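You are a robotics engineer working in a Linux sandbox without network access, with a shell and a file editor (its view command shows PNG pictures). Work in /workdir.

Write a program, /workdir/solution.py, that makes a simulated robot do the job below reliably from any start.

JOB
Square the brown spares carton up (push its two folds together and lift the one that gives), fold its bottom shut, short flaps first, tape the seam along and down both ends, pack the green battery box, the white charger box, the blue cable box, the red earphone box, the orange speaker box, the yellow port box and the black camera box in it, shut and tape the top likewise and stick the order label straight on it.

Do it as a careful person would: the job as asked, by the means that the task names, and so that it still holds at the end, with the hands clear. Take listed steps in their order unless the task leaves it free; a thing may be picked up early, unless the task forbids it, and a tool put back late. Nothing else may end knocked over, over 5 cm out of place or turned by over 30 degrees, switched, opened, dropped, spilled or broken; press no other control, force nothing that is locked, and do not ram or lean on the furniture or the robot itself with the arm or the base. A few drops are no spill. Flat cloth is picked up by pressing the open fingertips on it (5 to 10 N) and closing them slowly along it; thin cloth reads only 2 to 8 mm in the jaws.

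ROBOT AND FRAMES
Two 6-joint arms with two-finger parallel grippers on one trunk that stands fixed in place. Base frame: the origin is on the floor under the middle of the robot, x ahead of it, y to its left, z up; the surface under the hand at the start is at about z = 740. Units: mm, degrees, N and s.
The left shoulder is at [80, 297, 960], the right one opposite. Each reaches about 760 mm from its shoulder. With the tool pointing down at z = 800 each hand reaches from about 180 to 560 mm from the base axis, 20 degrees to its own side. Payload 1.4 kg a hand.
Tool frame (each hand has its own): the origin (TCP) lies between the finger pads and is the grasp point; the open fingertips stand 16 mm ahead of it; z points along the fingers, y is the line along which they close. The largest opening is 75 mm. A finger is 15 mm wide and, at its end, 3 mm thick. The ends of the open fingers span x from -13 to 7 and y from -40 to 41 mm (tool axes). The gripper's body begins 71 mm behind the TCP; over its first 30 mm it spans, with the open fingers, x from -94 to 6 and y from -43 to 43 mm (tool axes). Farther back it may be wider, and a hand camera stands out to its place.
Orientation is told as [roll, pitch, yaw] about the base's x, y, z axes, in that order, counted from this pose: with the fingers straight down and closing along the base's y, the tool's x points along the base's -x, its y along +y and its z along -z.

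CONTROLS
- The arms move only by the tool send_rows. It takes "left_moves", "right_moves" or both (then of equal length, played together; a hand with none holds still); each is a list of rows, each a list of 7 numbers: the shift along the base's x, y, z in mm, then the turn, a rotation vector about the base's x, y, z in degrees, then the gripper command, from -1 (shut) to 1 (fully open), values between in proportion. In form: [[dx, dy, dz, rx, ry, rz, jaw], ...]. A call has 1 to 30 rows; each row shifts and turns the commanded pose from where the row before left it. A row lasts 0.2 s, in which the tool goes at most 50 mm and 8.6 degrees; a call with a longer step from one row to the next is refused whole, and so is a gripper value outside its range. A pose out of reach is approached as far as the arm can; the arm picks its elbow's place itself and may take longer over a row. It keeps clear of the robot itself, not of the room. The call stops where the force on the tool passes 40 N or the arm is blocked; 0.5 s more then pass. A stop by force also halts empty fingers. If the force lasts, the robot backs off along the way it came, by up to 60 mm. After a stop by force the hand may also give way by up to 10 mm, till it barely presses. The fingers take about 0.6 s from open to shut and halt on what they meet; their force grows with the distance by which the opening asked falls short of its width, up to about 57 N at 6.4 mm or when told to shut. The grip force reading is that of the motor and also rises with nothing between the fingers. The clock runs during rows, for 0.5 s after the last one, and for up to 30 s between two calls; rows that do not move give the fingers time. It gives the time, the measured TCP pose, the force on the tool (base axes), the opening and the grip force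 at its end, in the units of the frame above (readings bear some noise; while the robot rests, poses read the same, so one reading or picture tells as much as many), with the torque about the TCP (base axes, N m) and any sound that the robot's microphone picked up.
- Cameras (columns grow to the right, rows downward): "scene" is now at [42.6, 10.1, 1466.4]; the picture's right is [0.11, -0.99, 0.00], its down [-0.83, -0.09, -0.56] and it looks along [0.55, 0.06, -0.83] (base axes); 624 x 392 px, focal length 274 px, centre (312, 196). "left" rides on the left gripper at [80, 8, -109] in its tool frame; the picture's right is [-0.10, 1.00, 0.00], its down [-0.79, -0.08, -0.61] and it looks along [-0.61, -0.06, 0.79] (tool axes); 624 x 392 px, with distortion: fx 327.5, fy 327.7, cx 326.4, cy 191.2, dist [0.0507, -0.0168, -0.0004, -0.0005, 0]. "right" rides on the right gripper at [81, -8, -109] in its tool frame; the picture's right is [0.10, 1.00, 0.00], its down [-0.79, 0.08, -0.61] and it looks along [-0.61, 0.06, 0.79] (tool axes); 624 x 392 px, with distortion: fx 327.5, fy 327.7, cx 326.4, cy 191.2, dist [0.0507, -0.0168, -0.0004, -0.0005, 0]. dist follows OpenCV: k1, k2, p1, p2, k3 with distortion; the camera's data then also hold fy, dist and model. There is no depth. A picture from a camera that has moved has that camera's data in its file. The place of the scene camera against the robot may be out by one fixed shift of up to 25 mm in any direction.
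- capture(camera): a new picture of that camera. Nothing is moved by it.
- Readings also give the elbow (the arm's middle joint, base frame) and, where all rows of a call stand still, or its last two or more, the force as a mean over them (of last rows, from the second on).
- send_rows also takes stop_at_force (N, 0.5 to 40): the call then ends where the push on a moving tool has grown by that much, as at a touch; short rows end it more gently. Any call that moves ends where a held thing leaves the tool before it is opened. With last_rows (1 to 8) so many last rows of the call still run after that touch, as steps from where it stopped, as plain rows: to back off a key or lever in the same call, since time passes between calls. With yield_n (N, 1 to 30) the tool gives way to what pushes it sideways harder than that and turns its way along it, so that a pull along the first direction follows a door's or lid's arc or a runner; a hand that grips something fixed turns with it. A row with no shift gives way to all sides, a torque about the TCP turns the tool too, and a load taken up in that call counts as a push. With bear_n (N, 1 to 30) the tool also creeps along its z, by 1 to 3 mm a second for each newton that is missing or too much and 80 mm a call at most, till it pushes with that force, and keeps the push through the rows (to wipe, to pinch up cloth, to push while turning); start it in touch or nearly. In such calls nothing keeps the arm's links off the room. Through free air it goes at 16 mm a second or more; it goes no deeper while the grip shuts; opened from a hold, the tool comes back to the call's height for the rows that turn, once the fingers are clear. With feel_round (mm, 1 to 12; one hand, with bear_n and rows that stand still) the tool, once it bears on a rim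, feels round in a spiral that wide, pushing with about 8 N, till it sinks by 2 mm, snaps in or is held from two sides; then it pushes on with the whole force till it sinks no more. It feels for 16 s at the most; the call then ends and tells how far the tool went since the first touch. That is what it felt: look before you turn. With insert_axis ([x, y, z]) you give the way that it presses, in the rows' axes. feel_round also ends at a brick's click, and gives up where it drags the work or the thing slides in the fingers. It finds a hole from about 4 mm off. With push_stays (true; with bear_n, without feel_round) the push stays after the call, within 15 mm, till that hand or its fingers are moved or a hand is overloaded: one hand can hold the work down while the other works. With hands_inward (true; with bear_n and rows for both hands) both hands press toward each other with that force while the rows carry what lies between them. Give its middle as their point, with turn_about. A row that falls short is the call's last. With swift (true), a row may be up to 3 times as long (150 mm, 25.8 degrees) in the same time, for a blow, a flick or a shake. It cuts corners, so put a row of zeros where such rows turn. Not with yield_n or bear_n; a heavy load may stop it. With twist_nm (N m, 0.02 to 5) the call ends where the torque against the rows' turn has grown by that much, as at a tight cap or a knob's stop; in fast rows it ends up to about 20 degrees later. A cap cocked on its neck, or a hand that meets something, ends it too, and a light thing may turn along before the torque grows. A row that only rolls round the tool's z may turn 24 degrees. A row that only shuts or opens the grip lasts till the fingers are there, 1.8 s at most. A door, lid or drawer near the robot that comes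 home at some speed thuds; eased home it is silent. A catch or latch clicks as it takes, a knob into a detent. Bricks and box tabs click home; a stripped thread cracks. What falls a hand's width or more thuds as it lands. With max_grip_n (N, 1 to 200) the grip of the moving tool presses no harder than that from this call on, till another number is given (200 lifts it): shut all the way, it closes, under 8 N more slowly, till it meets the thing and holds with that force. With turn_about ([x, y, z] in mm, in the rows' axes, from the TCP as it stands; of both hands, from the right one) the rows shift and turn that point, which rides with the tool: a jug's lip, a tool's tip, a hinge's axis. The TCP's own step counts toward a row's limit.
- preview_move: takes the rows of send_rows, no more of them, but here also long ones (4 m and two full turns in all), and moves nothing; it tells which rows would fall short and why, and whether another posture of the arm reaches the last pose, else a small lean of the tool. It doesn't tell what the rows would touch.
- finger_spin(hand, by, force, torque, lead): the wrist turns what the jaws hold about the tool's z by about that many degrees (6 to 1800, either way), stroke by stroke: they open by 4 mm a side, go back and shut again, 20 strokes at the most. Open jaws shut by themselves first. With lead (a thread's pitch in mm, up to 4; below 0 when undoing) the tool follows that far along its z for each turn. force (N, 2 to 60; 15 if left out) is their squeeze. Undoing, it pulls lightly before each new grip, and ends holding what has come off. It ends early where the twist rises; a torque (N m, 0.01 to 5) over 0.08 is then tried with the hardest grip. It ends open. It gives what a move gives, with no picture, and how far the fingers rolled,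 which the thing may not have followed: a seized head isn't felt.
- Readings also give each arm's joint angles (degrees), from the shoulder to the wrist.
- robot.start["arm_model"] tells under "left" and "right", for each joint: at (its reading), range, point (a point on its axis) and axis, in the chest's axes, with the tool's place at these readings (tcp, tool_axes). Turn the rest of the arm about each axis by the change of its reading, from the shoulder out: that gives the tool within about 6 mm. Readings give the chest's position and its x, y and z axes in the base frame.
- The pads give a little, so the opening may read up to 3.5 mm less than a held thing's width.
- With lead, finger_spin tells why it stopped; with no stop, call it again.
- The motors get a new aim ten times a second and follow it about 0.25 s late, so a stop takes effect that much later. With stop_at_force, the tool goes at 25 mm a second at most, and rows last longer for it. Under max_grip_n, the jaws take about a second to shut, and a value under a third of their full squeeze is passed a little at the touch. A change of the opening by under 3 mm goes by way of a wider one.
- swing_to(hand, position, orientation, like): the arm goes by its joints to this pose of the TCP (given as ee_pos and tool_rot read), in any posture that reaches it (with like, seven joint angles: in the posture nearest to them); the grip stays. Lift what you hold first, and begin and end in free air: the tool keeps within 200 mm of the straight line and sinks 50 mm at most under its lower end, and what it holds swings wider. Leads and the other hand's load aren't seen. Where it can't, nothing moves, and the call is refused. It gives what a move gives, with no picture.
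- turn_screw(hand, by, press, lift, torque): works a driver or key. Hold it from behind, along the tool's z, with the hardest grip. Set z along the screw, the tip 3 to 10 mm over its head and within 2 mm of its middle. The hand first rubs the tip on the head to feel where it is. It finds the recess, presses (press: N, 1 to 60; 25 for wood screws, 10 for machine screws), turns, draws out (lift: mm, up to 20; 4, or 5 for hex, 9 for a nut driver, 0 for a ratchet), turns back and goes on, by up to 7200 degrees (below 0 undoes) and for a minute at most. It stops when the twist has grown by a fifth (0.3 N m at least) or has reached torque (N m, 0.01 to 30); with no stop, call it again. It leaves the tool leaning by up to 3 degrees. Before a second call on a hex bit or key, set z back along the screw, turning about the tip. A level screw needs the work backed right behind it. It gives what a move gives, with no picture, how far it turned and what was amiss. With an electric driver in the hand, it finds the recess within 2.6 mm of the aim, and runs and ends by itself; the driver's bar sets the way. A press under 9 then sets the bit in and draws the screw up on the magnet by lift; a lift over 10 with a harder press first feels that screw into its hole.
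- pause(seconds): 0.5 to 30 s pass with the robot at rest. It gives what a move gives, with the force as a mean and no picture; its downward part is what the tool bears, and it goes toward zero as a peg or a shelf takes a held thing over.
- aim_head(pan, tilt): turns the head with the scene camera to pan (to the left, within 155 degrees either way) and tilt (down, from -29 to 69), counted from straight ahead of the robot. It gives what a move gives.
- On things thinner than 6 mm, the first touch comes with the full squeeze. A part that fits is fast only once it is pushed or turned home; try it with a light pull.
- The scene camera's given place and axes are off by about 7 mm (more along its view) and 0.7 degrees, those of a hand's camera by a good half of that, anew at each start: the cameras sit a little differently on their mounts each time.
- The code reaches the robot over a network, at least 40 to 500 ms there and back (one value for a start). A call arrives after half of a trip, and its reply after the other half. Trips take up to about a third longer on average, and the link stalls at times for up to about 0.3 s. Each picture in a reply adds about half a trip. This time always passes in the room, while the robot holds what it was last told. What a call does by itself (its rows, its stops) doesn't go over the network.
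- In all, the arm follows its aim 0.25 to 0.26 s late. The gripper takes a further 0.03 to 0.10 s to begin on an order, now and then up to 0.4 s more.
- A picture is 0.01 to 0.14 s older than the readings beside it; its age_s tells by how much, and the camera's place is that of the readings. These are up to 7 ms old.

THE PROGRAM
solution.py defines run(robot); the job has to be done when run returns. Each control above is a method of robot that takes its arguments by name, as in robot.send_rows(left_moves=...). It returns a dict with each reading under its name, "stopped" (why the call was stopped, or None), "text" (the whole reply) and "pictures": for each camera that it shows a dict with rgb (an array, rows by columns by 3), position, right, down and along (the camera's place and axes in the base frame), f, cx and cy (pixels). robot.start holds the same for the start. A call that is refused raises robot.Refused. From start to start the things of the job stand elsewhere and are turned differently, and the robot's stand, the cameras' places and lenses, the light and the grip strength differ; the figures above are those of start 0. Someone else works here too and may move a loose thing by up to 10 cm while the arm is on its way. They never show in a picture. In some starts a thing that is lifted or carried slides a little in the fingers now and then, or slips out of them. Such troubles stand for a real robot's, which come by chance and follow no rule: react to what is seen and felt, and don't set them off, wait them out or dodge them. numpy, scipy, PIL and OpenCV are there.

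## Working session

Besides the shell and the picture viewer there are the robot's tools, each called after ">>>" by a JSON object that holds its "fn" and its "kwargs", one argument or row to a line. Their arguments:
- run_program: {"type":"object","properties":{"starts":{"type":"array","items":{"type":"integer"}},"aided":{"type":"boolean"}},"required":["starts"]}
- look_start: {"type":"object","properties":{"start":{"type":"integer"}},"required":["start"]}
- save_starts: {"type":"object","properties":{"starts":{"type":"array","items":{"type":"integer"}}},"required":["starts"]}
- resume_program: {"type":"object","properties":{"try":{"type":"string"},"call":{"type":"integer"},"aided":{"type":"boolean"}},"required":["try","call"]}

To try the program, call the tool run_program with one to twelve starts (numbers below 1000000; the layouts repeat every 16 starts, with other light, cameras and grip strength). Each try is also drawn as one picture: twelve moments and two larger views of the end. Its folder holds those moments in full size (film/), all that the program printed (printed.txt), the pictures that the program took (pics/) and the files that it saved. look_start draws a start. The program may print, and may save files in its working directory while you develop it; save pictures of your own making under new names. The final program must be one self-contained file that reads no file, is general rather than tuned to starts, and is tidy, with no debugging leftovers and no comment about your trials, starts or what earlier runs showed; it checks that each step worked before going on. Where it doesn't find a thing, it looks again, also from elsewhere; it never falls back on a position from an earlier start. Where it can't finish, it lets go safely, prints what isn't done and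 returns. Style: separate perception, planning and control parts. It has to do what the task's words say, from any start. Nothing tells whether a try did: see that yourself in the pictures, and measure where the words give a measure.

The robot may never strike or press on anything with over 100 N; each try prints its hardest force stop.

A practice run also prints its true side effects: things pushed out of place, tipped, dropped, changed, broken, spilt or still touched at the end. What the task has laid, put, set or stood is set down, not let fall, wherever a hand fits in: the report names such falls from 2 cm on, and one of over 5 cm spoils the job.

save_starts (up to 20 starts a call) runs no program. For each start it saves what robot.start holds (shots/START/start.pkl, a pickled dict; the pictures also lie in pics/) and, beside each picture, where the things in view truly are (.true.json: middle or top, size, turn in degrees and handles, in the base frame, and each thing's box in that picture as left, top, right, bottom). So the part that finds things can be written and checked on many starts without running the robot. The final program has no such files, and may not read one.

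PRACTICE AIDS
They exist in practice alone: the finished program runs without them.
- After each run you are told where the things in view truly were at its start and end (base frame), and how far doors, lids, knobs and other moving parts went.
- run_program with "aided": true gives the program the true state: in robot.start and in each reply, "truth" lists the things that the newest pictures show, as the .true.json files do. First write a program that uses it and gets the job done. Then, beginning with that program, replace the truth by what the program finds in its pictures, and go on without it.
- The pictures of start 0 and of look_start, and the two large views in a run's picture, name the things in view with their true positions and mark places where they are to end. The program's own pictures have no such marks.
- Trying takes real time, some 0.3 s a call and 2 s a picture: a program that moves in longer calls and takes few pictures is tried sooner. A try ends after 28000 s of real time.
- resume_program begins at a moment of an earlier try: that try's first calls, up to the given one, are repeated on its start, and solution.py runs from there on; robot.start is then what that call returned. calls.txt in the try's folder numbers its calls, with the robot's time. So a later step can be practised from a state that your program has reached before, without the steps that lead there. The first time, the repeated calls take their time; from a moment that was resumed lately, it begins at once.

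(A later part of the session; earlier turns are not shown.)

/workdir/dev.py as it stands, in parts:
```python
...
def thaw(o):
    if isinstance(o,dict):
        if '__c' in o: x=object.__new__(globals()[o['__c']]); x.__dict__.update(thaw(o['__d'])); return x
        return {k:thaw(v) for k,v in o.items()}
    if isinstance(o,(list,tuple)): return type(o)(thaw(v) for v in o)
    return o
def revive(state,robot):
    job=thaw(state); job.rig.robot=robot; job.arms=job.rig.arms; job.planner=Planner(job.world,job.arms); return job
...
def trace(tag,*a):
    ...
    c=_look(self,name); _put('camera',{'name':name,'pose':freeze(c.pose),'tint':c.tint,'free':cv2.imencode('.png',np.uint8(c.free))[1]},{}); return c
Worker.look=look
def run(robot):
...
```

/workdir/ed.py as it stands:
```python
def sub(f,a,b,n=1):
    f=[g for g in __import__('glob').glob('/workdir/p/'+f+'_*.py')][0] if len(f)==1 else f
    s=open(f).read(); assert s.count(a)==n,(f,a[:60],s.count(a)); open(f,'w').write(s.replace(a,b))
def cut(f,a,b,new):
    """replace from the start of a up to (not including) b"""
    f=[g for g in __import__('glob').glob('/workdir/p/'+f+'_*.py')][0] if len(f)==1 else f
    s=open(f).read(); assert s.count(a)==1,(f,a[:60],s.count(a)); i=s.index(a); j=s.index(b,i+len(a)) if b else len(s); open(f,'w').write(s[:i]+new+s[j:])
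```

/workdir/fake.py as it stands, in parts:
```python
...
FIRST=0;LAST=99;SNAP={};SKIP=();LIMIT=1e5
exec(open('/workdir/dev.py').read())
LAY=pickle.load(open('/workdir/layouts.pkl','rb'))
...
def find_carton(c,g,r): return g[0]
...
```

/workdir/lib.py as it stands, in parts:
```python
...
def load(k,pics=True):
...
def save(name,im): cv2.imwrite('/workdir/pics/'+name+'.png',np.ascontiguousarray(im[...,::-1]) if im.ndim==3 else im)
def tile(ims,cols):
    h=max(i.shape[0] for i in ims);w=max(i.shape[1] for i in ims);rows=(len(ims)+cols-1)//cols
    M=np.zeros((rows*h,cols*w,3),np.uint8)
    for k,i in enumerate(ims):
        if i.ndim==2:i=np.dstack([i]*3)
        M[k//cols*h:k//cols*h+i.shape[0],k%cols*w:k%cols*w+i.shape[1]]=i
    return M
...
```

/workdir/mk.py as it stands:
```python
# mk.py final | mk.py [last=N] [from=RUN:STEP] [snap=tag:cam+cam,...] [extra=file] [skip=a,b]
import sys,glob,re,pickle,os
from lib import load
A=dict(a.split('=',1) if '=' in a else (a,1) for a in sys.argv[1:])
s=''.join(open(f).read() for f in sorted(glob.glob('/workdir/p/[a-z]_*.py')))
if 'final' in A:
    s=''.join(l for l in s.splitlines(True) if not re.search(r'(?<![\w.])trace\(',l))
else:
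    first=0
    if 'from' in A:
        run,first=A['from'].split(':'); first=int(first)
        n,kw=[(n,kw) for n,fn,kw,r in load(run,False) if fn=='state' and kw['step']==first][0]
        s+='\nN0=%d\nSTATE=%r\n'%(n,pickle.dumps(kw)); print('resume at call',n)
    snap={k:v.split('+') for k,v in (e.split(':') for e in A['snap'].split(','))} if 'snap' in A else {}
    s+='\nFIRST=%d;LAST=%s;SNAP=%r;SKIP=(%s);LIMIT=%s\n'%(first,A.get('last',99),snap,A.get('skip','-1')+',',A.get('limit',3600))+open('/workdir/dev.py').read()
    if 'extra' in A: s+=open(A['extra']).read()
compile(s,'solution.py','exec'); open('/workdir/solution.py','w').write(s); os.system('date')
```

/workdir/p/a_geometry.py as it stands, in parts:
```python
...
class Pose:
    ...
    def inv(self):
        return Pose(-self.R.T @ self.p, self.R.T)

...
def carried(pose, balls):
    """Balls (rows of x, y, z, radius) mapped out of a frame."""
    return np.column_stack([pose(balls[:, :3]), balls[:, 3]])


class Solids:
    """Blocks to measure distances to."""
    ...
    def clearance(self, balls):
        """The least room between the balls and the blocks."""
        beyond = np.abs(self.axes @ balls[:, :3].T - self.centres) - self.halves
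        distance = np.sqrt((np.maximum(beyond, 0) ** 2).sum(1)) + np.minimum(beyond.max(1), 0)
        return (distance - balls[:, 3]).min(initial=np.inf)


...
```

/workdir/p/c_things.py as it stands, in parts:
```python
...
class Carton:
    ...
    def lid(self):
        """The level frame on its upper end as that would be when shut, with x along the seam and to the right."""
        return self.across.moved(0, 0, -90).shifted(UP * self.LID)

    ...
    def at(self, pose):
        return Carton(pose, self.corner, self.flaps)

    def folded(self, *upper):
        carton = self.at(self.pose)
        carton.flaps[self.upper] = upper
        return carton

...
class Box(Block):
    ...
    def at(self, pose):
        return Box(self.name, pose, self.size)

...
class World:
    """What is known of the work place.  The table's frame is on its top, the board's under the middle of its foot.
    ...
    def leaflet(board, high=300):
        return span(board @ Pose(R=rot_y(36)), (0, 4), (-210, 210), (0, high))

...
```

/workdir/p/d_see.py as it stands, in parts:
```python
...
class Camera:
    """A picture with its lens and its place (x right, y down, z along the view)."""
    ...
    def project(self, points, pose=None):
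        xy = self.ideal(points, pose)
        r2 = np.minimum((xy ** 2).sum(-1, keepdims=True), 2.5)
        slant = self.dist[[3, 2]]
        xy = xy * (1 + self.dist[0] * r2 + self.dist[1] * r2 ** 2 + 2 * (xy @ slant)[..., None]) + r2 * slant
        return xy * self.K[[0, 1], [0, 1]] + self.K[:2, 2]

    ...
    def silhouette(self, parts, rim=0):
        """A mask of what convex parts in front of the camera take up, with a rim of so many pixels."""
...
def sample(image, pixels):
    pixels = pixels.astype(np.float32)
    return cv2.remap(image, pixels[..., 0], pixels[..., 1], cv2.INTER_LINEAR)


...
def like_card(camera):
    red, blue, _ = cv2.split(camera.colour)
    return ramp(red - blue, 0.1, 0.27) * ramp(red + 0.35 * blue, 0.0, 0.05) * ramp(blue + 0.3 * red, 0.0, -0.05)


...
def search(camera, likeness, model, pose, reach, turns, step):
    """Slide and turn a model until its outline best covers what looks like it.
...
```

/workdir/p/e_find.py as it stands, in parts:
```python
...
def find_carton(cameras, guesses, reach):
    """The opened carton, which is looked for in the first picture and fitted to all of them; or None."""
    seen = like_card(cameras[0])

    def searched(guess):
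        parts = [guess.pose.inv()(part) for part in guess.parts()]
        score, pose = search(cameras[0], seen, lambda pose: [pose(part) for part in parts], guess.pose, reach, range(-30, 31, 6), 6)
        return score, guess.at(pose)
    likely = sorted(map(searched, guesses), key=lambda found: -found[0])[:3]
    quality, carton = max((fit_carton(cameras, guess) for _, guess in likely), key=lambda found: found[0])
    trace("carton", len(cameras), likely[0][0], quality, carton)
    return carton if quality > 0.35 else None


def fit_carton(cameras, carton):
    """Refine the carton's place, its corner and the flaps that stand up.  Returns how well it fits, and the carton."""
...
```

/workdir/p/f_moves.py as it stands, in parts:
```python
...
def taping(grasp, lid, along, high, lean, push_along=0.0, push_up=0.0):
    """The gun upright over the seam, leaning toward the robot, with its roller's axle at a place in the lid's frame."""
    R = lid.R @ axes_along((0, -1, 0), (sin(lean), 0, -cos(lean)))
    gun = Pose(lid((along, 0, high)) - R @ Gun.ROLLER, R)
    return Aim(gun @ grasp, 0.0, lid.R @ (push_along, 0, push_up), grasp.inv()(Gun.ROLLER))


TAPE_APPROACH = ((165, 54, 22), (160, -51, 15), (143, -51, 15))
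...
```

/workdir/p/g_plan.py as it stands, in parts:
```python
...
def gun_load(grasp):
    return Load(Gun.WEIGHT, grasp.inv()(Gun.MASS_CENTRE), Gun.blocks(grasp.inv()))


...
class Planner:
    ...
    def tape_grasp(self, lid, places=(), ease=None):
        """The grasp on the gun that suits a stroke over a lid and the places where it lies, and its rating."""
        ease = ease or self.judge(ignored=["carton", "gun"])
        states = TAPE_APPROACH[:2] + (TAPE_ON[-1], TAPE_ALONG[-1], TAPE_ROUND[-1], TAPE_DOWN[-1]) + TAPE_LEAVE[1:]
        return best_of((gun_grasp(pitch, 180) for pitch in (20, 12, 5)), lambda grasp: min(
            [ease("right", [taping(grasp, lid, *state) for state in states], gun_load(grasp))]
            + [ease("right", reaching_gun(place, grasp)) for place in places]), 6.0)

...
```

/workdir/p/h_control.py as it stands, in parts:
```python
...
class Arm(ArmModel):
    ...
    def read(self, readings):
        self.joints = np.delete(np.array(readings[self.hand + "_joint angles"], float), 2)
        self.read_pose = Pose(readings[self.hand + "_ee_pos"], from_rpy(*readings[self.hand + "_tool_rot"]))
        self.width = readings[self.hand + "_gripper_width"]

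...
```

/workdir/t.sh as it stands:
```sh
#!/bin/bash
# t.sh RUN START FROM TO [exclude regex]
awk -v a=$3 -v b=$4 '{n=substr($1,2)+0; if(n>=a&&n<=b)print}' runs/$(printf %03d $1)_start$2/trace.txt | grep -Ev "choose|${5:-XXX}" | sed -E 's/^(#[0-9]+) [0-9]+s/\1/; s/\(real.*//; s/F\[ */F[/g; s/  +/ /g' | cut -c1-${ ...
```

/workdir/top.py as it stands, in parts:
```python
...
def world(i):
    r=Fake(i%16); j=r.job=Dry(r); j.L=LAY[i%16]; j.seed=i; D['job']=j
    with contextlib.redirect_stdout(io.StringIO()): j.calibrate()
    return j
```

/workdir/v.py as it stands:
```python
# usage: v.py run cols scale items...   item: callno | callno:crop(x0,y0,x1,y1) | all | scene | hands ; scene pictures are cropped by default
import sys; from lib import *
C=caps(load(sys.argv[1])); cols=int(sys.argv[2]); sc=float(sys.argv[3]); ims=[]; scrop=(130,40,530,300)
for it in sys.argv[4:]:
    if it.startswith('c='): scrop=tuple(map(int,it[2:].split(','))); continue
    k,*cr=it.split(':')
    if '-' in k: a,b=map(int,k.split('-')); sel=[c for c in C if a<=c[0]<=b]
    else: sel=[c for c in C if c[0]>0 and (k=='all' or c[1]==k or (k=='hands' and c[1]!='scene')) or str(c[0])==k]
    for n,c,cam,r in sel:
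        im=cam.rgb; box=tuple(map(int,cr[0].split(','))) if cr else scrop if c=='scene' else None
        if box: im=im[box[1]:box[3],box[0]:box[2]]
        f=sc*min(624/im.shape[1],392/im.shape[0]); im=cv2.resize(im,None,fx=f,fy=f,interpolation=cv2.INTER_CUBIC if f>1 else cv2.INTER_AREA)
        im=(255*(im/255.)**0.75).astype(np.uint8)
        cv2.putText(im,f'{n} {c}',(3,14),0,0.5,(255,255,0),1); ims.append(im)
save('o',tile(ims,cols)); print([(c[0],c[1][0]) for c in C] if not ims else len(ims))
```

View /workdir/pics/o.png

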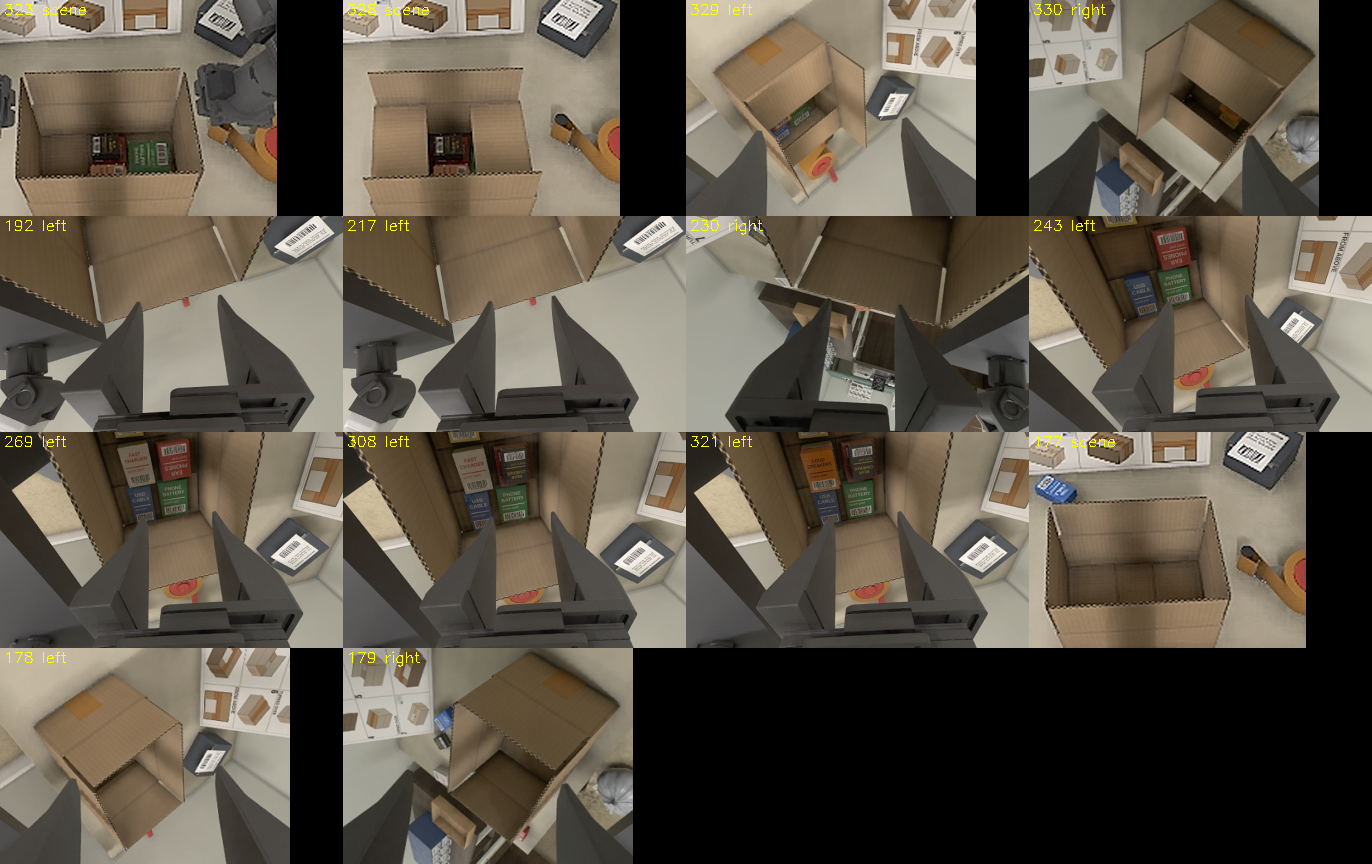

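```bash
cd /workdir && cat p/d_see.py
```

```text
# ======================================================================================================
# Perception: pictures, and fitting models to them
# ======================================================================================================

class Camera:
    """A picture with its lens and its place (x right, y down, z along the view)."""

    def __init__(self, picture):
        self.rgb = picture["rgb"].astype(np.float32)
        self.K = np.array([[picture["f"], 0, picture["cx"] - 0.5], [0, picture.get("fy", picture["f"]), picture["cy"] - 0.5], [0, 0, 1]])
        self.dist = np.array(picture.get("dist", np.zeros(5)), float)
        self.pose = Pose(picture["position"], axes_along(picture["along"], picture["right"]))
        self.tint = np.zeros(3)
        self.free = np.ones(self.rgb.shape[:2], np.float32)

    @cached_property
    def raw_colour(self):
        r, g, b = np.log(cv2.GaussianBlur(self.rgb, (0, 0), 0.7) + 3).transpose(2, 0, 1)
        return np.dstack([r - g, b - g, (r + g + b) / 3])

    @property
    def colour(self):
        """Redness, blueness and brightness of each pixel, as logarithms, counted from the table's."""
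        return self.raw_colour - self.tint.astype(np.float32)

    def ideal(self, points, pose=None):
        """Points as a pinhole of focal length one would show them."""
        local = (pose or self.pose).inv()(points)
        return local[..., :2] / np.maximum(local[..., 2:], 1.0)

    def project(self, points, pose=None):
        xy = self.ideal(points, pose)
        r2 = np.minimum((xy ** 2).sum(-1, keepdims=True), 2.5)
        slant = self.dist[[3, 2]]
        xy = xy * (1 + self.dist[0] * r2 + self.dist[1] * r2 ** 2 + 2 * (xy @ slant)[..., None]) + r2 * slant
        return xy * self.K[[0, 1], [0, 1]] + self.K[:2, 2]

    def cast(self, points, height):
        """Where the lines of sight through points meet a level plane."""
        rays = points - self.pose.p
        return self.pose.p + rays * (height - self.pose.p[2]) / np.minimum(rays[..., 2:], -1.0)

    def silhouette(self, parts, rim=0):
        """A mask of what convex parts in front of the camera take up, with a rim of so many pixels."""
        mask = np.zeros_like(self.free)
        for part in parts:
            if self.pose.inv()(part)[:, 2].min() > 20:
                hull = cv2.convexHull(np.clip(self.project(part), -3000, 3000).round().astype(np.int32))
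                cv2.fillConvexPoly(mask, hull, 1)
                cv2.polylines(mask, [hull], True, 1, 2 * rim + 1)
        return mask

    def without(self, parts):
        """The same picture, with what convex parts hide left out."""
        camera = copy.copy(self)
        camera.free = self.free * (1 - self.silhouette(parts, 2))
        return camera

    def colours_at(self, points):
        """The unbalanced colours of those of a grid of points that are in view."""
        pixels = self.project(points)
        return sample(self.raw_colour, pixels)[sample(self.free, pixels) > 0.9]


def sample(image, pixels):
    pixels = pixels.astype(np.float32)
    return cv2.remap(image, pixels[..., 0], pixels[..., 1], cv2.INTER_LINEAR)


def ramp(values, zero, one):
    return np.clip((values - zero) / (one - zero), 0, 1)


def grid(x, y, z, count=30):
    return np.dstack(np.meshgrid(np.linspace(*x, count), np.linspace(*y, count), [z]))


# Each of the following tells, from 0 to 1, how much each pixel of a picture looks like something.

CARD_COLOUR = vec(0.16, -0.18, -0.3)
HUES = {"red": 7, "blue": 122, "green": 200, "yellow": 275, "orange": 306}
TAPE_HUE = 310


def filled(camera, image, width):
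    """With gaps closed that are narrower than so many mm at the table's distance."""
    size = 2 * int(np.clip(width * camera.K[0, 0] / (camera.pose.p[2] - TABLE) / 2, 1, 50)) + 1
    return cv2.morphologyEx(image, cv2.MORPH_CLOSE, np.ones((size, size), np.uint8))


def like_card(camera):
    red, blue, _ = cv2.split(camera.colour)
    return ramp(red - blue, 0.1, 0.27) * ramp(red + 0.35 * blue, 0.0, 0.05) * ramp(blue + 0.3 * red, 0.0, -0.05)


def like_table(camera):
    red, blue, bright = cv2.split(camera.colour)
    return ramp(np.abs(red + 0.15 * blue), 0.04, 0.015) * ramp(np.abs(blue + 0.02), 0.1, 0.06) * ramp(bright, -0.9, -0.6)


def like_paper(camera):
    red, blue, bright = cv2.split(camera.colour)
    return filled(camera, ramp(np.abs(red), 0.12, 0.07) * ramp(blue, 0.035, 0.085) * ramp(bright, -0.65, -0.35), 30)


def like_hue(camera, hue):
    red, blue, _ = cv2.split(camera.colour)
    along, across = red * cos(hue) + blue * sin(hue), blue * cos(hue) - red * sin(hue)
    weakest = 0.3 if 260 < hue < 330 else 0.14
    return ramp(along, weakest, weakest + 0.16) * ramp(np.abs(across) - 0.2 * along, 0.09, 0.03)


def like_gun(camera):
    return filled(camera, np.maximum(like_hue(camera, 0), like_hue(camera, TAPE_HUE)), 12)


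def like_box(camera, name):
    if name == "white":
        return like_paper(camera)
    if name in HUES:
        return filled(camera, like_hue(camera, HUES[name]), 25)
    red, blue, bright = cv2.split(camera.colour)
    dark = ramp(np.minimum(filled(camera, bright, 80), 0.1) - bright, 0.25, 0.55)
    return filled(camera, dark * ramp(np.abs(red), 0.14, 0.09) * ramp(np.abs(blue), 0.4, 0.25), 25)


def search(camera, likeness, model, pose, reach, turns, step):
    """Slide and turn a model until its outline best covers what looks like it.

    model(pose) gives convex parts.  Returns the score (1 at best) and the pose.
    """
    height = pose.p[2]
    outlines = [[camera.cast(part, height)[:, :2] - pose.p[:2] for part in model(pose.moved(0, 0, turn))] for turn in turns]
    rim = 4
    half = int(max(np.abs(part).max() for parts in outlines for part in parts) / step) + rim + 1
    slide = int(reach / step)
    line = np.arange(-half - slide, half + slide + 1) * step
    pixels = camera.project(pose.p + np.dstack([*np.meshgrid(line, line), np.zeros((len(line),) * 2)]))
    evidence = sample((2 * likeness - 1) * camera.free, pixels)
    best = (-np.inf, pose)
    for turn, parts in zip(turns, outlines):
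        inside = np.zeros((2 * half + 1,) * 2, np.uint8)
        for part in parts:
            cv2.fillConvexPoly(inside, cv2.convexHull(np.int32((part / step + half) * 16)), 1, shift=4)
        around = cv2.dilate(inside, cv2.getStructuringElement(cv2.MORPH_ELLIPSE, (2 * rim + 1,) * 2)) - inside
        template = 0.7 * inside / inside.sum() - 0.3 * around / around.sum()
        _, score, _, at = cv2.minMaxLoc(cv2.matchTemplate(evidence, template.astype(np.float32), cv2.TM_CCORR))
        if score > best[0]:
            best = (score, pose.moved((at[0] - slide) * step, (at[1] - slide) * step, turn))
    return best


class Outline:
    """Points along a model's outline in one picture, each paired with the nearest matching border there."""

    def __init__(self, camera, likeness, parts, reach):
        self.camera = camera
        corners = np.vstack(parts)
        ends, share = self.rim_points(camera, parts)
        points = corners[ends[:, 0]] + share[:, None] * (corners[ends[:, 1]] - corners[ends[:, 0]])
        pixels = camera.project(points)
        along = unit(camera.project(points + 0.01 * (corners[ends[:, 1]] - corners[ends[:, 0]])) - pixels)
        normals = along[:, ::-1] * (1, -1)
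        shift, shown, found = self.borders(camera, likeness, pixels, normals, reach)
        self.shown = shown.sum()
        self.ends, self.share, self.normals = ends[found], share[found, None], normals[found]
        self.targets = (pixels + normals * shift[:, None])[found]

    @staticmethod
    def rim_points(camera, parts):
        """Pairs of corners, and shares of the way between them, that lie on the outline of all parts together."""
        flat = camera.ideal(np.vstack(parts)) * camera.K[0, 0]
        firsts = np.cumsum([0] + [len(part) for part in parts])
        hulls = [a + cv2.convexHull(flat[a:b].astype(np.float32), returnPoints=False)[:, 0] for a, b in zip(firsts, firsts[1:])]
        edges = np.vstack([np.c_[hull, np.roll(hull, -1)] for hull in hulls])
        runs = flat[edges[:, 1]] - flat[edges[:, 0]]
        outward = unit(runs + 1e-9)[:, ::-1] * (1, -1)
        spacing = np.clip(np.ptp(flat, axis=0).max() / 50, 2, 12)
        counts = np.minimum(np.linalg.norm(runs, axis=1) // spacing, 80).astype(int)
        edge = np.repeat(np.arange(len(edges)), counts)
        share = np.concatenate([(np.arange(n) + 0.5) / max(n, 1) for n in counts])
        beside = flat[edges[edge, 0]] + share[:, None] * runs[edge] + 0.5 * outward[edge]
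        beyond = beside @ outward.T - (flat[edges[:, 0]] * outward).sum(1)
        clear = (np.maximum.reduceat(beyond, np.cumsum([0] + [len(hull) for hull in hulls[:-1]]), axis=1) > 0.4).all(1)
        return edges[edge[clear]], share[clear]

    @staticmethod
    def borders(camera, likeness, pixels, normals, reach):
        """How far out along each normal the border lies, whether that place is in view, and whether one was found."""
        if not len(pixels):
            return np.zeros(0), np.zeros(0, bool), np.zeros(0, bool)
        out = np.arange(-2 * reach - 7, 2 * reach + 8) / 2
        probes = pixels[:, None] + normals[:, None] * out[:, None]
        free = sliding_window_view(sample(camera.free, probes), 15, axis=1).min(-1) > 0.9
        drop = sliding_window_view(sample(likeness, probes), 15, axis=1) @ np.sign(7 - np.arange(15)) / 7 * free
        best = (drop - 0.15 * np.abs(out[7:-7]) / reach).argmax(1)
        rows = np.arange(len(best))
        rgb = sample(camera.rgb, probes)[rows[:, None], best[:, None] + np.arange(2, 13)]
        contrast = rgb[:, :1] - rgb[:, -1:]
        inside = np.clip(((rgb - rgb[:, -1:]) * contrast).sum(-1) / ((contrast ** 2).sum(-1) + 1e-6), 0, 1)
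        return out[best + 7] + (inside.sum(1) - 5.5) / 2, free[:, 2 * reach], drop[rows, best] > 0.35

    def misses(self, corners, pose=None):
        """By how many pixels the outline of a model with these corners misses the borders."""
        a, b = corners[self.ends[:, 0]], corners[self.ends[:, 1]]
        return ((self.camera.project(a + self.share * (b - a), pose) - self.targets) * self.normals).sum(1)


class Creases(Outline):
    """Points along lines, each paired with the nearest dark crease in the picture."""

    @staticmethod
    def rim_points(camera, parts):
        share = np.linspace(0.03, 0.97, 16)
        return np.repeat(np.arange(2 * len(parts)).reshape(-1, 2), len(share), axis=0), np.tile(share, len(parts))

    @staticmethod
    def borders(camera, likeness, pixels, normals, reach):
        out = np.arange(-4 * reach - 24, 4 * reach + 25) / 4
        probes = pixels[:, None] + normals[:, None] * out[:, None]
        along = normals[:, None, ::-1] * (1, -1)
        bright = np.mean([sample(camera.raw_colour, probes + k * along)[..., 2] for k in (-4, -2, 0, 2, 4)], axis=0)
        shown = (sample(likeness * camera.free, probes) > 0.5).mean(1) > 0.85
        dip = sliding_window_view(bright, 49, axis=1) @ -(np.cos(np.linspace(-np.pi, np.pi, 49)) + 1 / 49) / 12
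        best = dip.argmax(1)
        return out[best + 24], shown, shown & (dip.max(1) > 0.025) & (best > 0) & (best < 8 * reach)


def refine(misses, x, spread, scale):
    """Robust least squares for values x that are expected within about their spread of zero."""
    for _ in range(2):
        now = misses(x)
        slopes = np.array([(misses(x + nudge * 1e-3) - now) * 1e3 for nudge in np.diag(spread)])
        weights = 0.25 / (scale ** 2 + now ** 2)
        x = x - spread * np.linalg.solve((slopes * weights) @ slopes.T + np.eye(len(x)), slopes @ (weights * now) + x / spread)
    return x


def fit(cameras, likeness, model, spread, reaches=(8, 4, 3, 2)):
    """Fit the values x of model(x), a list of convex parts, to pictures.

    Returns x and the share of the visible outline that lies on a border of the wanted colour.
    """
    spread = np.array(spread, float)
    x = np.zeros(len(spread))
    maps = [likeness(camera) for camera in cameras]
    for reach in reaches:
        outlines = [Outline(camera, seen, model(x), reach) for camera, seen in zip(cameras, maps)]

        def misses(values):
            corners = np.vstack(model(values))
            return np.concatenate([outline.misses(corners) for outline in outlines])

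        x = refine(misses, x, spread, max(reach / 4, 0.6))
    return x, (np.abs(misses(x)) < 1.5).sum() / max(sum(outline.shown for outline in outlines), 10)
```

```bash
cd /workdir && cat plib.py; cat > e1.py <<'EOF'
from ed import *
sub('e','''    seen = like_card(cameras[0])

    def searched(guess):
        parts = [guess.pose.inv()(part) for part in guess.parts()]
        score, pose = search(cameras[0], seen, lambda pose: [pose(part) for part in parts], guess.pose, reach, range(-30, 31, 6), 6)
        return score, guess.at(pose)
''','''    maps = [like_card(camera) for camera in cameras]

    def searched(guess):
        parts = [guess.pose.inv()(part) for part in guess.parts()]
        score, pose = search(cameras[0], maps[0], lambda pose: [pose(part) for part in parts], guess.pose, reach, range(-30, 31, 6), 6)
        return score, guess.at(pose)

    def card_covered(carton):
        return sum((camera.silhouette(carton.parts()) * camera.free * (2 * seen - 1)).sum() for camera, seen in zip(cameras, maps))
''')
sub('e','for _, guess in likely), key=lambda found: found[0])','for _, guess in likely), key=lambda found: card_covered(found[1]))')
EOF
PYTHONPATH=. python3 e1.py; ls c*.py; grep -n "def cams\|'camera'" *.py | head
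```

```text
import pickle, glob, cv2, numpy as np, time
np.set_printoptions(precision=1,suppress=True,linewidth=200)
for _f in sorted(glob.glob('/workdir/p/[a-z]_*.py')): exec(compile(open(_f).read(),_f,'exec'))
from lib import rundir,load,save,tile,truth,shot,shot_truth
def tagged(run):
    out=[];tag=None
    for n,fn,kw,r in load(run):
        if fn=='note': tag=kw.get('k')
        elif fn=='capture':
            for c,p in r['pictures'].items(): r['n']=n; out.append((tag,c,Camera(p),r)); tag=None
    return out
def show(cam,parts=(),scale=1,crop=None,mask=None,outl=None):
    im=255*(cam.rgb/255)**.75
    if mask is not None: im=im*.5+np.dstack([mask*0,mask,mask])*120
    im=im*(0.6+0.4*cam.free[...,None]); im=cv2.resize(im.astype(np.uint8),None,fx=scale,fy=scale,interpolation=cv2.INTER_CUBIC if scale>1 else cv2.INTER_AREA)
    if len(parts):
        e,s=Outline.rim_points(cam,parts); c=np.vstack(parts)
        for u in cam.project(c[e[:,0]]+s[:,None]*(c[e[:,1]]-c[e[:,0]])):
            if abs(u).max()<2000: cv2.circle(im,tuple(np.int32(((u+.5)*scale-.5)*16)),12,(255,0,255),-1,cv2.LINE_AA,4)
    if crop is not None: c=np.int32(np.array(crop)*scale); im=im[max(c[1],0):c[3],max(c[0],0):c[2]]
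    return np.ascontiguousarray(im)
def trace(*a): pass
c1.py
c2.py
c3.py
c4.py
c5.py
c6.py
c7.py
b11.py:11:        h=kw['camera']; p=r['pictures'][h]
dev.py:102:    c=_look(self,name); _put('camera',{'name':name,'pose':freeze(c.pose),'tint':c.tint,'free':cv2.imencode('.png',np.uint8(c.free))[1]},{}); return c
solution.py:2531:    c=_look(self,name); _put('camera',{'name':name,'pose':freeze(c.pose),'tint':c.tint,'free':cv2.imencode('.png',np.uint8(c.free))[1]},{}); return c
tr.py:7:        print(n,kw.get('camera'),' | '.join('%s %s'%(t['name'].replace('brown spares carton','c'),('%.1f'%t['now']) if 'now' in t else '%s y%.0f t%.0f'%(np.round(t['centre']).astype(int),t.get('yaw',0),t.get('tilt',0))) for t in r['truth'] if re.search(sys.argv[3],t['name'])))
```

```bash
cd /workdir && cat > off.py <<'EOF'
# offline access to logged runs: cams(run) -> {call: Camera(.name,.truth)}, states(run) -> {step:(call,job)}
from plib import *
import plib
FIRST=0;LAST=99;SNAP={};SKIP=();LIMIT=1e9
_s=open('/workdir/dev.py').read().replace('def trace(','def trace_dev(').replace('Worker.look=look','')
exec(_s,plib.__dict__)
from plib import *
def cams(run):
    out={}
    for n,fn,kw,r in load(run):
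        if fn=='capture': last=r
        elif fn=='camera':
            c=Camera(last['pictures'][kw['name']]); c.pose=thaw(kw['pose']); c.tint=kw['tint']; c.free=cv2.imdecode(kw['free'],0).astype(np.float32); c.name=kw['name']
            c.truth={t['name'].replace('brown spares ',''):t for t in last.get('truth') or []}; out[n]=c
    return out
def states(run):
    out={}
    for n,fn,kw,r in load(run,False):
        if fn=='state': j=revive(kw['job'],None); j.gauge=kw['gauge']; j.call=n; out[kw['step']]=j
    return out
EOF
cat > d1.py <<'EOF'
from off import *
for run,calls,step in (('42',(177,328,345),17),('40',(86,95),5)):
    C=cams(run); j=states(run)[step]; c=j.world.carton
    for n in calls:
        cs=[C[n+k] for k in range(3)]
        for g in (c.folded(90,90,0,0),c.folded(0,0,0,0),c.folded(90,0,0,0),c.folded(45,45,0,0),c.folded(90,50,0,0),c.folded(70,70,0,0)):
            q,f=fit_carton(cs,g); print(run,n,g.flaps[g.upper],'q%.2f'%q,f.flaps[f.upper],[int((k.silhouette(f.parts())*k.free*(2*like_card(k)-1)).sum()) for k in cs])
        r=find_carton(cs,[c.folded(90,90,0,0),c.folded(0,0,0,0)],120); print(r.flaps[r.upper])
EOF
OMP_NUM_THREADS=1 timeout 200 python3 d1.py
```

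```text
42 177 [90. 90.  0.  0.] q0.59 [90.  90.   2.5  1.9] [8279, 17866, 21664]
42 177 [0. 0. 0. 0.] q0.77 [0.8 0.6 3.2 1.8] [8649, 20505, 24915]
42 177 [90.  0.  0.  0.] q0.71 [90.   0.5  3.   2.1] [8452, 20511, 21665]
42 177 [45. 45.  0.  0.] q0.59 [45.  45.   2.4  1.9] [8272, 18791, 22517]
42 177 [90. 50.  0.  0.] q0.59 [90.  50.   2.4  1.9] [8287, 18457, 21664]
42 177 [70. 70.  0.  0.] q0.60 [70.  70.   2.5  1.9] [8279, 17897, 21665]
[0.8 0.6 3.2 1.8]
42 328 [90. 90.  0.  0.] q0.68 [90.  90.   0.5  1.9] [7775, 16361, 20733]
42 328 [0. 0. 0. 0.] q0.69 [3.5 0.4 1.5 2. ] [6979, 14997, 17766]
42 328 [90.  0.  0.  0.] q0.67 [90.   0.4  0.8  2. ] [7298, 14999, 20812]
42 328 [45. 45.  0.  0.] q0.68 [45.  45.2  0.8  1.9] [7780, 16476, 19742]
42 328 [90. 50.  0.  0.] q0.68 [90.  45.9  0.5  1.8] [7777, 16487, 20722]
42 328 [70. 70.  0.  0.] q0.68 [70.  70.   0.5  1.8] [7771, 16364, 20728]
[90.  90.   0.5  1.8]
42 345 [90. 90.  0.  0.] q0.70 [90.  90.   0.5  2.4] [7801, 16483, 20782]
42 345 [0. 0. 0. 0.] q0.69 [2.3 0.4 1.3 2.4] [6935, 15104, 17710]
42 345 [90.  0.  0.  0.] q0.69 [90.   0.4  0.4  2.3] [7318, 15093, 20792]
42 345 [45. 45.  0.  0.] q0.68 [45.  45.7  0.8  2.3] [7796, 16589, 19816]
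42 345 [90. 50.  0.  0.] q0.69 [90.  46.2  0.6  2.3] [7803, 16610, 20861]
42 345 [70. 70.  0.  0.] q0.70 [70.  70.   0.5  2.3] [7798, 16504, 20780]
[90.  90.   0.5  2.3]
40 86 [90. 90.  0.  0.] q0.58 [90.  90.  -0.3  1. ] [9068, 25518, 31408]
40 86 [0. 0. 0. 0.] q0.68 [ 3.8 -0.4 -0.8  1.9] [9447, 27235, 33465]
40 86 [90.  0.  0.  0.] q0.65 [90.  -0.5 -0.6  1.7] [9330, 27219, 31281]
40 86 [45. 45.  0.  0.] q0.58 [45.  45.  -0.3  1. ] [9073, 26420, 32199]
40 86 [90. 50.  0.  0.] q0.57 [90.  50.  -0.4  1. ] [9067, 26228, 31403]
40 86 [70. 70.  0.  0.] q0.58 [70.  70.  -0.3  1. ] [9069, 25541, 31411]
[ 3.8 -0.4 -0.8  1.9]
40 95 [90. 90.  0.  0.] q0.66 [90.  90.  -0.7  0.8] [9056, 25271, 31757]
40 95 [0. 0. 0. 0.] q0.56 [ 4.5  4.2 -0.8  1.5] [8610, 23500, 32689]
40 95 [90.  0.  0.  0.] q0.61 [90.   4.3 -0.7  1.6] [8891, 23512, 31706]
40 95 [45. 45.  0.  0.] q0.69 [45.2 44.9 -0.6  1.3] [9072, 24496, 32614]
40 95 [90. 50.  0.  0.] q0.66 [90.  50.  -0.6  1.1] [9065, 24641, 31752]
40 95 [70. 70.  0.  0.] q0.65 [70.  70.  -0.7  0.8] [9056, 25286, 31738]
[90.  90.  -0.6  0.8]
```

```bash
cd /workdir && sed -i 's/camera.free \* (2 \* seen - 1)).sum()/camera.free * (3 * seen - 2)).sum()/' p/e_find.py && OMP_NUM_THREADS=1 timeout 200 python3 d1.py | grep -E "^\[|\[0. 0. 0. 0.\]|\[90. 90.  0.  0.\]" | cut -c1-100; python3 mk.py from=42_10:17
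```

```text
42 177 [90. 90.  0.  0.] q0.59 [90.  90.   2.5  1.9] [8279, 17866, 21664]
42 177 [0. 0. 0. 0.] q0.77 [0.8 0.6 3.2 1.8] [8649, 20505, 24915]
[0.8 0.6 3.2 1.8]
42 328 [90. 90.  0.  0.] q0.68 [90.  90.   0.5  1.9] [7775, 16361, 20733]
42 328 [0. 0. 0. 0.] q0.69 [3.5 0.4 1.5 2. ] [6979, 14997, 17766]
[90.  90.   0.5  1.8]
42 345 [90. 90.  0.  0.] q0.70 [90.  90.   0.5  2.4] [7801, 16483, 20782]
42 345 [0. 0. 0. 0.] q0.69 [2.3 0.4 1.3 2.4] [6935, 15104, 17710]
[90.  90.   0.5  2.3]
40 86 [90. 90.  0.  0.] q0.58 [90.  90.  -0.3  1. ] [9068, 25518, 31408]
40 86 [0. 0. 0. 0.] q0.68 [ 3.8 -0.4 -0.8  1.9] [9447, 27235, 33465]
[ 3.8 -0.4 -0.8  1.9]
40 95 [90. 90.  0.  0.] q0.66 [90.  90.  -0.7  0.8] [9056, 25271, 31757]
40 95 [0. 0. 0. 0.] q0.56 [ 4.5  4.2 -0.8  1.5] [8610, 23500, 32689]
[90.  90.  -0.6  0.8]
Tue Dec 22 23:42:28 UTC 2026
resume at call 321
```

>>> {"fn": "resume_program", "kwargs": {
  "try": "042_start10",
  "call": 321,
  "aided": true
}}

```text
start 10: the program ran to its end; ended at 926 s after 114 calls; force stops 0; side effects: none; picture: runs/043_start10/film.png
truly, at the start (base frame, mm): brown spares carton middle [435.0, 95.0, 742.0], turned -90.0 degrees; green battery box middle [506.0, 274.0, 749.0], turned 47.0 degrees; brown spares carton inside top [390.0, 95.0, 828.0], turned -90.0 degrees; white charger box middle [635.0, 372.0, 757.0], turned 108.0 degrees; blue cable box middle [637.0, 126.0, 752.0], turned 145.0 degrees; red earphone box middle [317.0, 343.0, 754.0], turned -175.0 degrees; orange speaker box middle [418.0, 407.0, 753.0], turned 38.0 degrees; yellow port box middle [334.0, -258.0, 750.0], turned -87.0 degrees; black camera box middle [650.0, 221.0, 751.0], turned -41.0 degrees; order label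 middle [671.0, -288.0, 815.0], turned -132.0 degrees; brown spares carton back bottom flap middle [341.0, -75.0, 752.0], turned to 0.0 degrees (shut 90.0, open 0.0); brown spares carton front bottom flap middle [341.0, 95.0, 742.0], turned to 0.0 degrees (shut 90.0, open 0.0); brown spares carton back wall middle [435.0, -75.0, 752.0], turned to 178.0 degrees (shut 90.0, open 0.0); brown spares carton left bottom flap middle [345.0, 130.0, 749.0], turned to 0.0 degrees (shut 90.0, open 0.0); brown spares carton left wall middle [435.0, 130.0, 749.0], turned to 2.0 degrees (shut 90.0, open 0.0); brown spares carton back top flap middle [529.0, -75.0, 752.0], turned to 0.0 degrees (shut 90.0, open 0.0)
truly, at the end (base frame, mm): brown spares carton middle [468.0, 102.0, 792.0], turned -24.0 degrees; green battery box middle [512.0, 18.0, 756.0], turned 65.0 degrees; black camera box middle [446.0, 54.0, 782.0], turned -113.0 degrees; order label middle [671.0, -288.0, 815.0], turned -132.0 degrees; red tape gun middle [386.0, -369.0, 769.0], turned 95.0 degrees; brown spares carton left top flap middle [364.0, 54.0, 840.0], turned to 88.7 degrees (shut 90.0, open 0.0); brown spares carton front top flap middle [454.0, 70.0, 869.0], turned to 53.4 degrees (shut 90.0, open 0.0); brown spares carton back top flap middle [416.0, -27.0, 869.0], turned to 53.3 degrees (shut 90.0, open 0.0); brown spares carton left wall middle [324.0, 71.0, 792.0], turned to 88.5 degrees (shut 90.0, open 0.0); brown spares carton back wall middle [402.0, -58.0, 792.0], turned to 91.5 degrees (shut 90.0, open 0.0)
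truly, parts that move: brown spares carton back bottom flap turns from 90 (shut) to 0 (open) degrees: 0 at the start, 0 to 90.3 on the way, 90 at the end; brown spares carton front bottom flap turns from 90 (shut) to 0 (open) degrees: 0 at the start, -0.7 to 90.3 on the way, 90 at the end; brown spares carton back wall turns from 90 (shut) to 0 (open) degrees: 178 at the start, 91.3 to 178 on the way, 91.5 at the end; brown spares carton left bottom flap turns from 90 (shut) to 0 (open) degrees: 0 at the start, 0 to 90.1 on the way, 89.7 at the end; brown spares carton left wall turns from 90 (shut) to 0 (open) degrees: 2 at the start, 2 to 88.7 on the way, 88.5 at the end; brown spares carton back top flap turns from 90 (shut) to 0 (open) degrees: 0 at the start, -2 to 90.3 on the way, 53.3 at the end; brown spares carton left top flap turns from 90 (shut) to 0 (open) degrees: -0 at the start, -0.4 to 145.8 on the way, 88.7 at the end; brown spares carton right bottom flap turns from 90 (shut) to 0 (open) degrees: 90.5 at the start, 89.7 to 90.5 on the way, 89.7 at the end
#362 761s failed the tape has torn
#393 829s failed the tape has torn
#425 898s failed the tape has torn
Stopped, as the tape has torn. Not done: shut and tape the top; stick the label on; put the tape gun back.
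#435 926s end real 246 cpu 3
```

```bash
cd /workdir && ./t.sh 43 10 0 900 'long [0-8]|carton 1' | head -150
```

```text
#321 == 17 fold the short flaps of the top 
#324 overbent L(miss[-2,-1,2] F[0.8 2.3 -3.4] w0.0) R(miss[0,6,2] F[0.4 -3.1 -2.5] w0.1)
#330 carton 3 0.77 0.69 [363,-24,792] h-92 Z[0,0,1] a87 f[90,90,0,2] TRUE e[0,0,0] r[0,0,0] a87 lt89 rt86
#330 == 18 turn the top's seam to the gun 
#333 flap L(miss[1,-1,1] F[-0.2 0.2 0.3] w2.7)
#340 carton 3 0.74 0.57 [429,25,792] h-24 Z[0,0,1] a87 f[90,90,-1,1] TRUE e[0,1,0] r[0,0,0] a87 lb90 lt89 rt86
#340 == 19 lay the tape gun ready 
#340 == 20 shut and tape the top 
#350 long 90 L(miss[7,2,4] F[-1. 0.2 -6.8] w0.0) R(miss[3,1,1] F[-1. -0.9 -9.7] w0.2)
#352 held L(miss[2,-6,5] F[2.3 -0.5 -15. ] w37.7)
#355 gun 2 0.76 0.68 [379,-361,769]/93(e-6,6,0/1)
#357 took R(miss[0,-5,-1] F[0.2 1.1 -0.8] w21.9) 24
#360 stroke near r[136,-6,-62] F[0.4 1.1 0.1] l[-47,16,6] F[3.1 0.7 -16.1]
#361 !! heard: rip
#361 stroke stuck r[140,-3,-55] F[-5. 1.2 -1. ] l[-47,17,5] F[6. 0.5 -15.7]
#362 !! heard: snap, rip
#362 failed the tape has torn
#366 !! heard: snap
#369 put R(miss[1,-5,2] F[0.2 1.3 -2.2] w21.9)
#375 carton 3 0.82 0.52 [428,25,792] h-23 Z[0,0,1] a89 f[90,90,90,90] TRUE e[-1,2,0] r[0,0,0] a88 bt53 ft53 lt89 rt88
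#376 gun 1 0.67 0.94 [379,-361,769]/93(e-5,6,0/2)
#381 long 90 L(miss[2,5,3] F[1. -2.4 -5.1] w0.3) R(miss[1,-3,3] F[1.4 3.5 -7.3] w0.0)
#383 held L(miss[3,-7,5] F[1.4 -0.1 -13.6] w37.8)
#386 gun 2 0.76 0.74 [377,-363,769]/94(e-7,4,0/2)
#388 took R(miss[-1,-4,2] F[0.1 1.2 -1.8] w22.0) 24
#391 stroke near r[137,-6,-59] F[0.5 1.8 -1. ] l[-44,15,6] F[2.1 0.5 -14.6]
#392 !! heard: rip
#392 stroke stuck r[141,-3,-57] F[-4.8 2. -1.6] l[-45,16,6] F[5.3 0.4 -14.7]
#393 !! heard: snap, rip, rip
#393 failed the tape has torn
#397 !! heard: snap
#400 put R(miss[-1,-4,4] F[0.5 1.3 -3.1] w21.9)
#406 carton 3 0.83 0.64 [428,23,792] h-23 Z[0,0,1] a89 f[90,90,57,59] TRUE e[-1,0,0] r[0,0,0] a88 bt53 ft53 lt89 rt88
#407 gun 1 0.67 0.94 [376,-362,769]/94(e-6,6,0/1)
#413 long 90 L(miss[-1,5,3] F[1.6 -2.6 -5.1] w0.0) R(miss[3,0,5] F[0.1 1.1 -6.2] w0.0)
#415 held L(miss[2,-7,5] F[2.1 -0.3 -14.9] w37.7)
#418 gun 2 0.75 0.66 [374,-364,769]/95(e-7,4,0/2)
#420 took R(miss[-1,-4,1] F[0.2 1.2 -1.7] w21.8) 24
#423 stroke near r[136,-6,-62] F[0.4 1.1 -0.3] l[-46,15,6] F[2.9 0.7 -15.9]
#424 !! heard: rip
#424 stroke stuck r[139,-4,-53] F[-4.8 1.9 -1.5] l[-46,17,6] F[5.5 0.4 -15.3]
#425 !! heard: snap, rip, rip
#425 failed the tape has torn
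#429 !! heard: snap
#432 put R(miss[0,-5,4] F[0.2 1.3 -2.6] w21.8)
#435 end real 246 cpu 3
```

```bash
cd /workdir && python3 v.py 43 3 0.7 373:230,90,420,240 374:150,0,500,260 375:150,0,500,260; ls runs/043_start10/film
```

```text
3
00_238s.png
01_281s.png
02_349s.png
03_410s.png
04_481s.png
05_568s.png
06_674s.png
07_724s.png
08_790s.png
09_809s.png
10_864s.png
11_926s.png
```

View /workdir/pics/o.png

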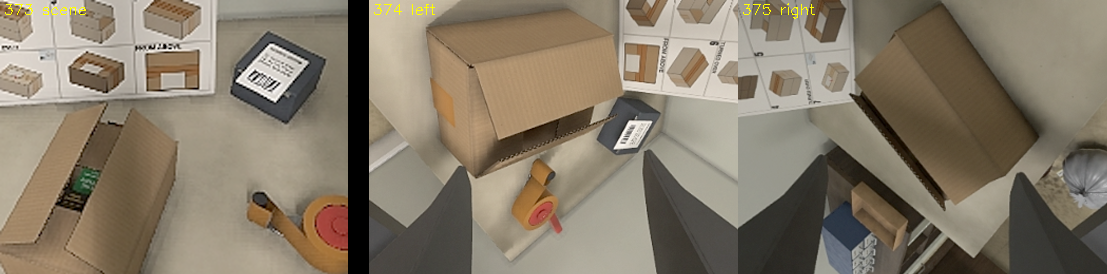

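```bash
cd /workdir && cat >> off.py <<'EOF'
def wall(cam,lid,end,sc=3):
    Y,Z=np.meshgrid(np.arange(-95,95,1/sc)*end,np.arange(10,-115,-1/sc))
    im=sample(cam.rgb,cam.project(lid(np.dstack([np.full_like(Y,end*123.5),Y,Z])))); im=np.ascontiguousarray((255*(im/255)**.7).astype(np.uint8))
    for z in range(0,-105,-10): r=(10-z)*sc; cv2.line(im,(60*sc,r),(65*sc,r),(0,255,255),1); cv2.putText(im,str(-z),(50*sc,r+4),0,.4,(0,0,255),1)
    cv2.line(im,(95*sc,0),(95*sc,20),(0,255,255),1)
    return im
def lidview(cam,lid,sc=2):
    X,Y=np.meshgrid(np.arange(-140,140,1/sc),np.arange(95,-95,-1/sc))
    im=sample(cam.rgb,cam.project(lid(np.dstack([X,Y,0*X])))); return np.ascontiguousarray((255*(im/255)**.7).astype(np.uint8))
EOF
cat > d1.py <<'EOF'
from off import *
C=cams('42'); j=states('42')[10]; lid=j.world.carton.lid
save('o',tile([wall(C[178],lid,-1),wall(C[179],lid,1)],2))
j=states('43')[20]; lid=j.world.carton.lid; print(j.planner.tape_grasp(lid,[j.world.gun])[1], j.world.board.p,j.world.board.yaw)
g=j.planner.tape_grasp(lid,[j.world.gun])[0]; print(g.R)
for s in TAPE_APPROACH: a=taping(g,lid,*s); print(Solids([World.leaflet(j.world.board)]).clearance(carried(a.pose,gun_load(g).balls)),a.pose(a.at))
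EOF
OMP_NUM_THREADS=1 timeout 200 python3 d1.py
```

```text
10.612694737175843 [688.1  11.1 740. ] -0.5452919542796026
[[ 1.   0.   0.1]
 [ 0.  -1.   0. ]
 [ 0.1  0.  -1. ]]
133.1898262310591 [579.7 -43.1 898.5]
73.34761168484673 [575.1 -41.  793.5]
86.94136162884753 [559.6 -34.1 793.5]
```

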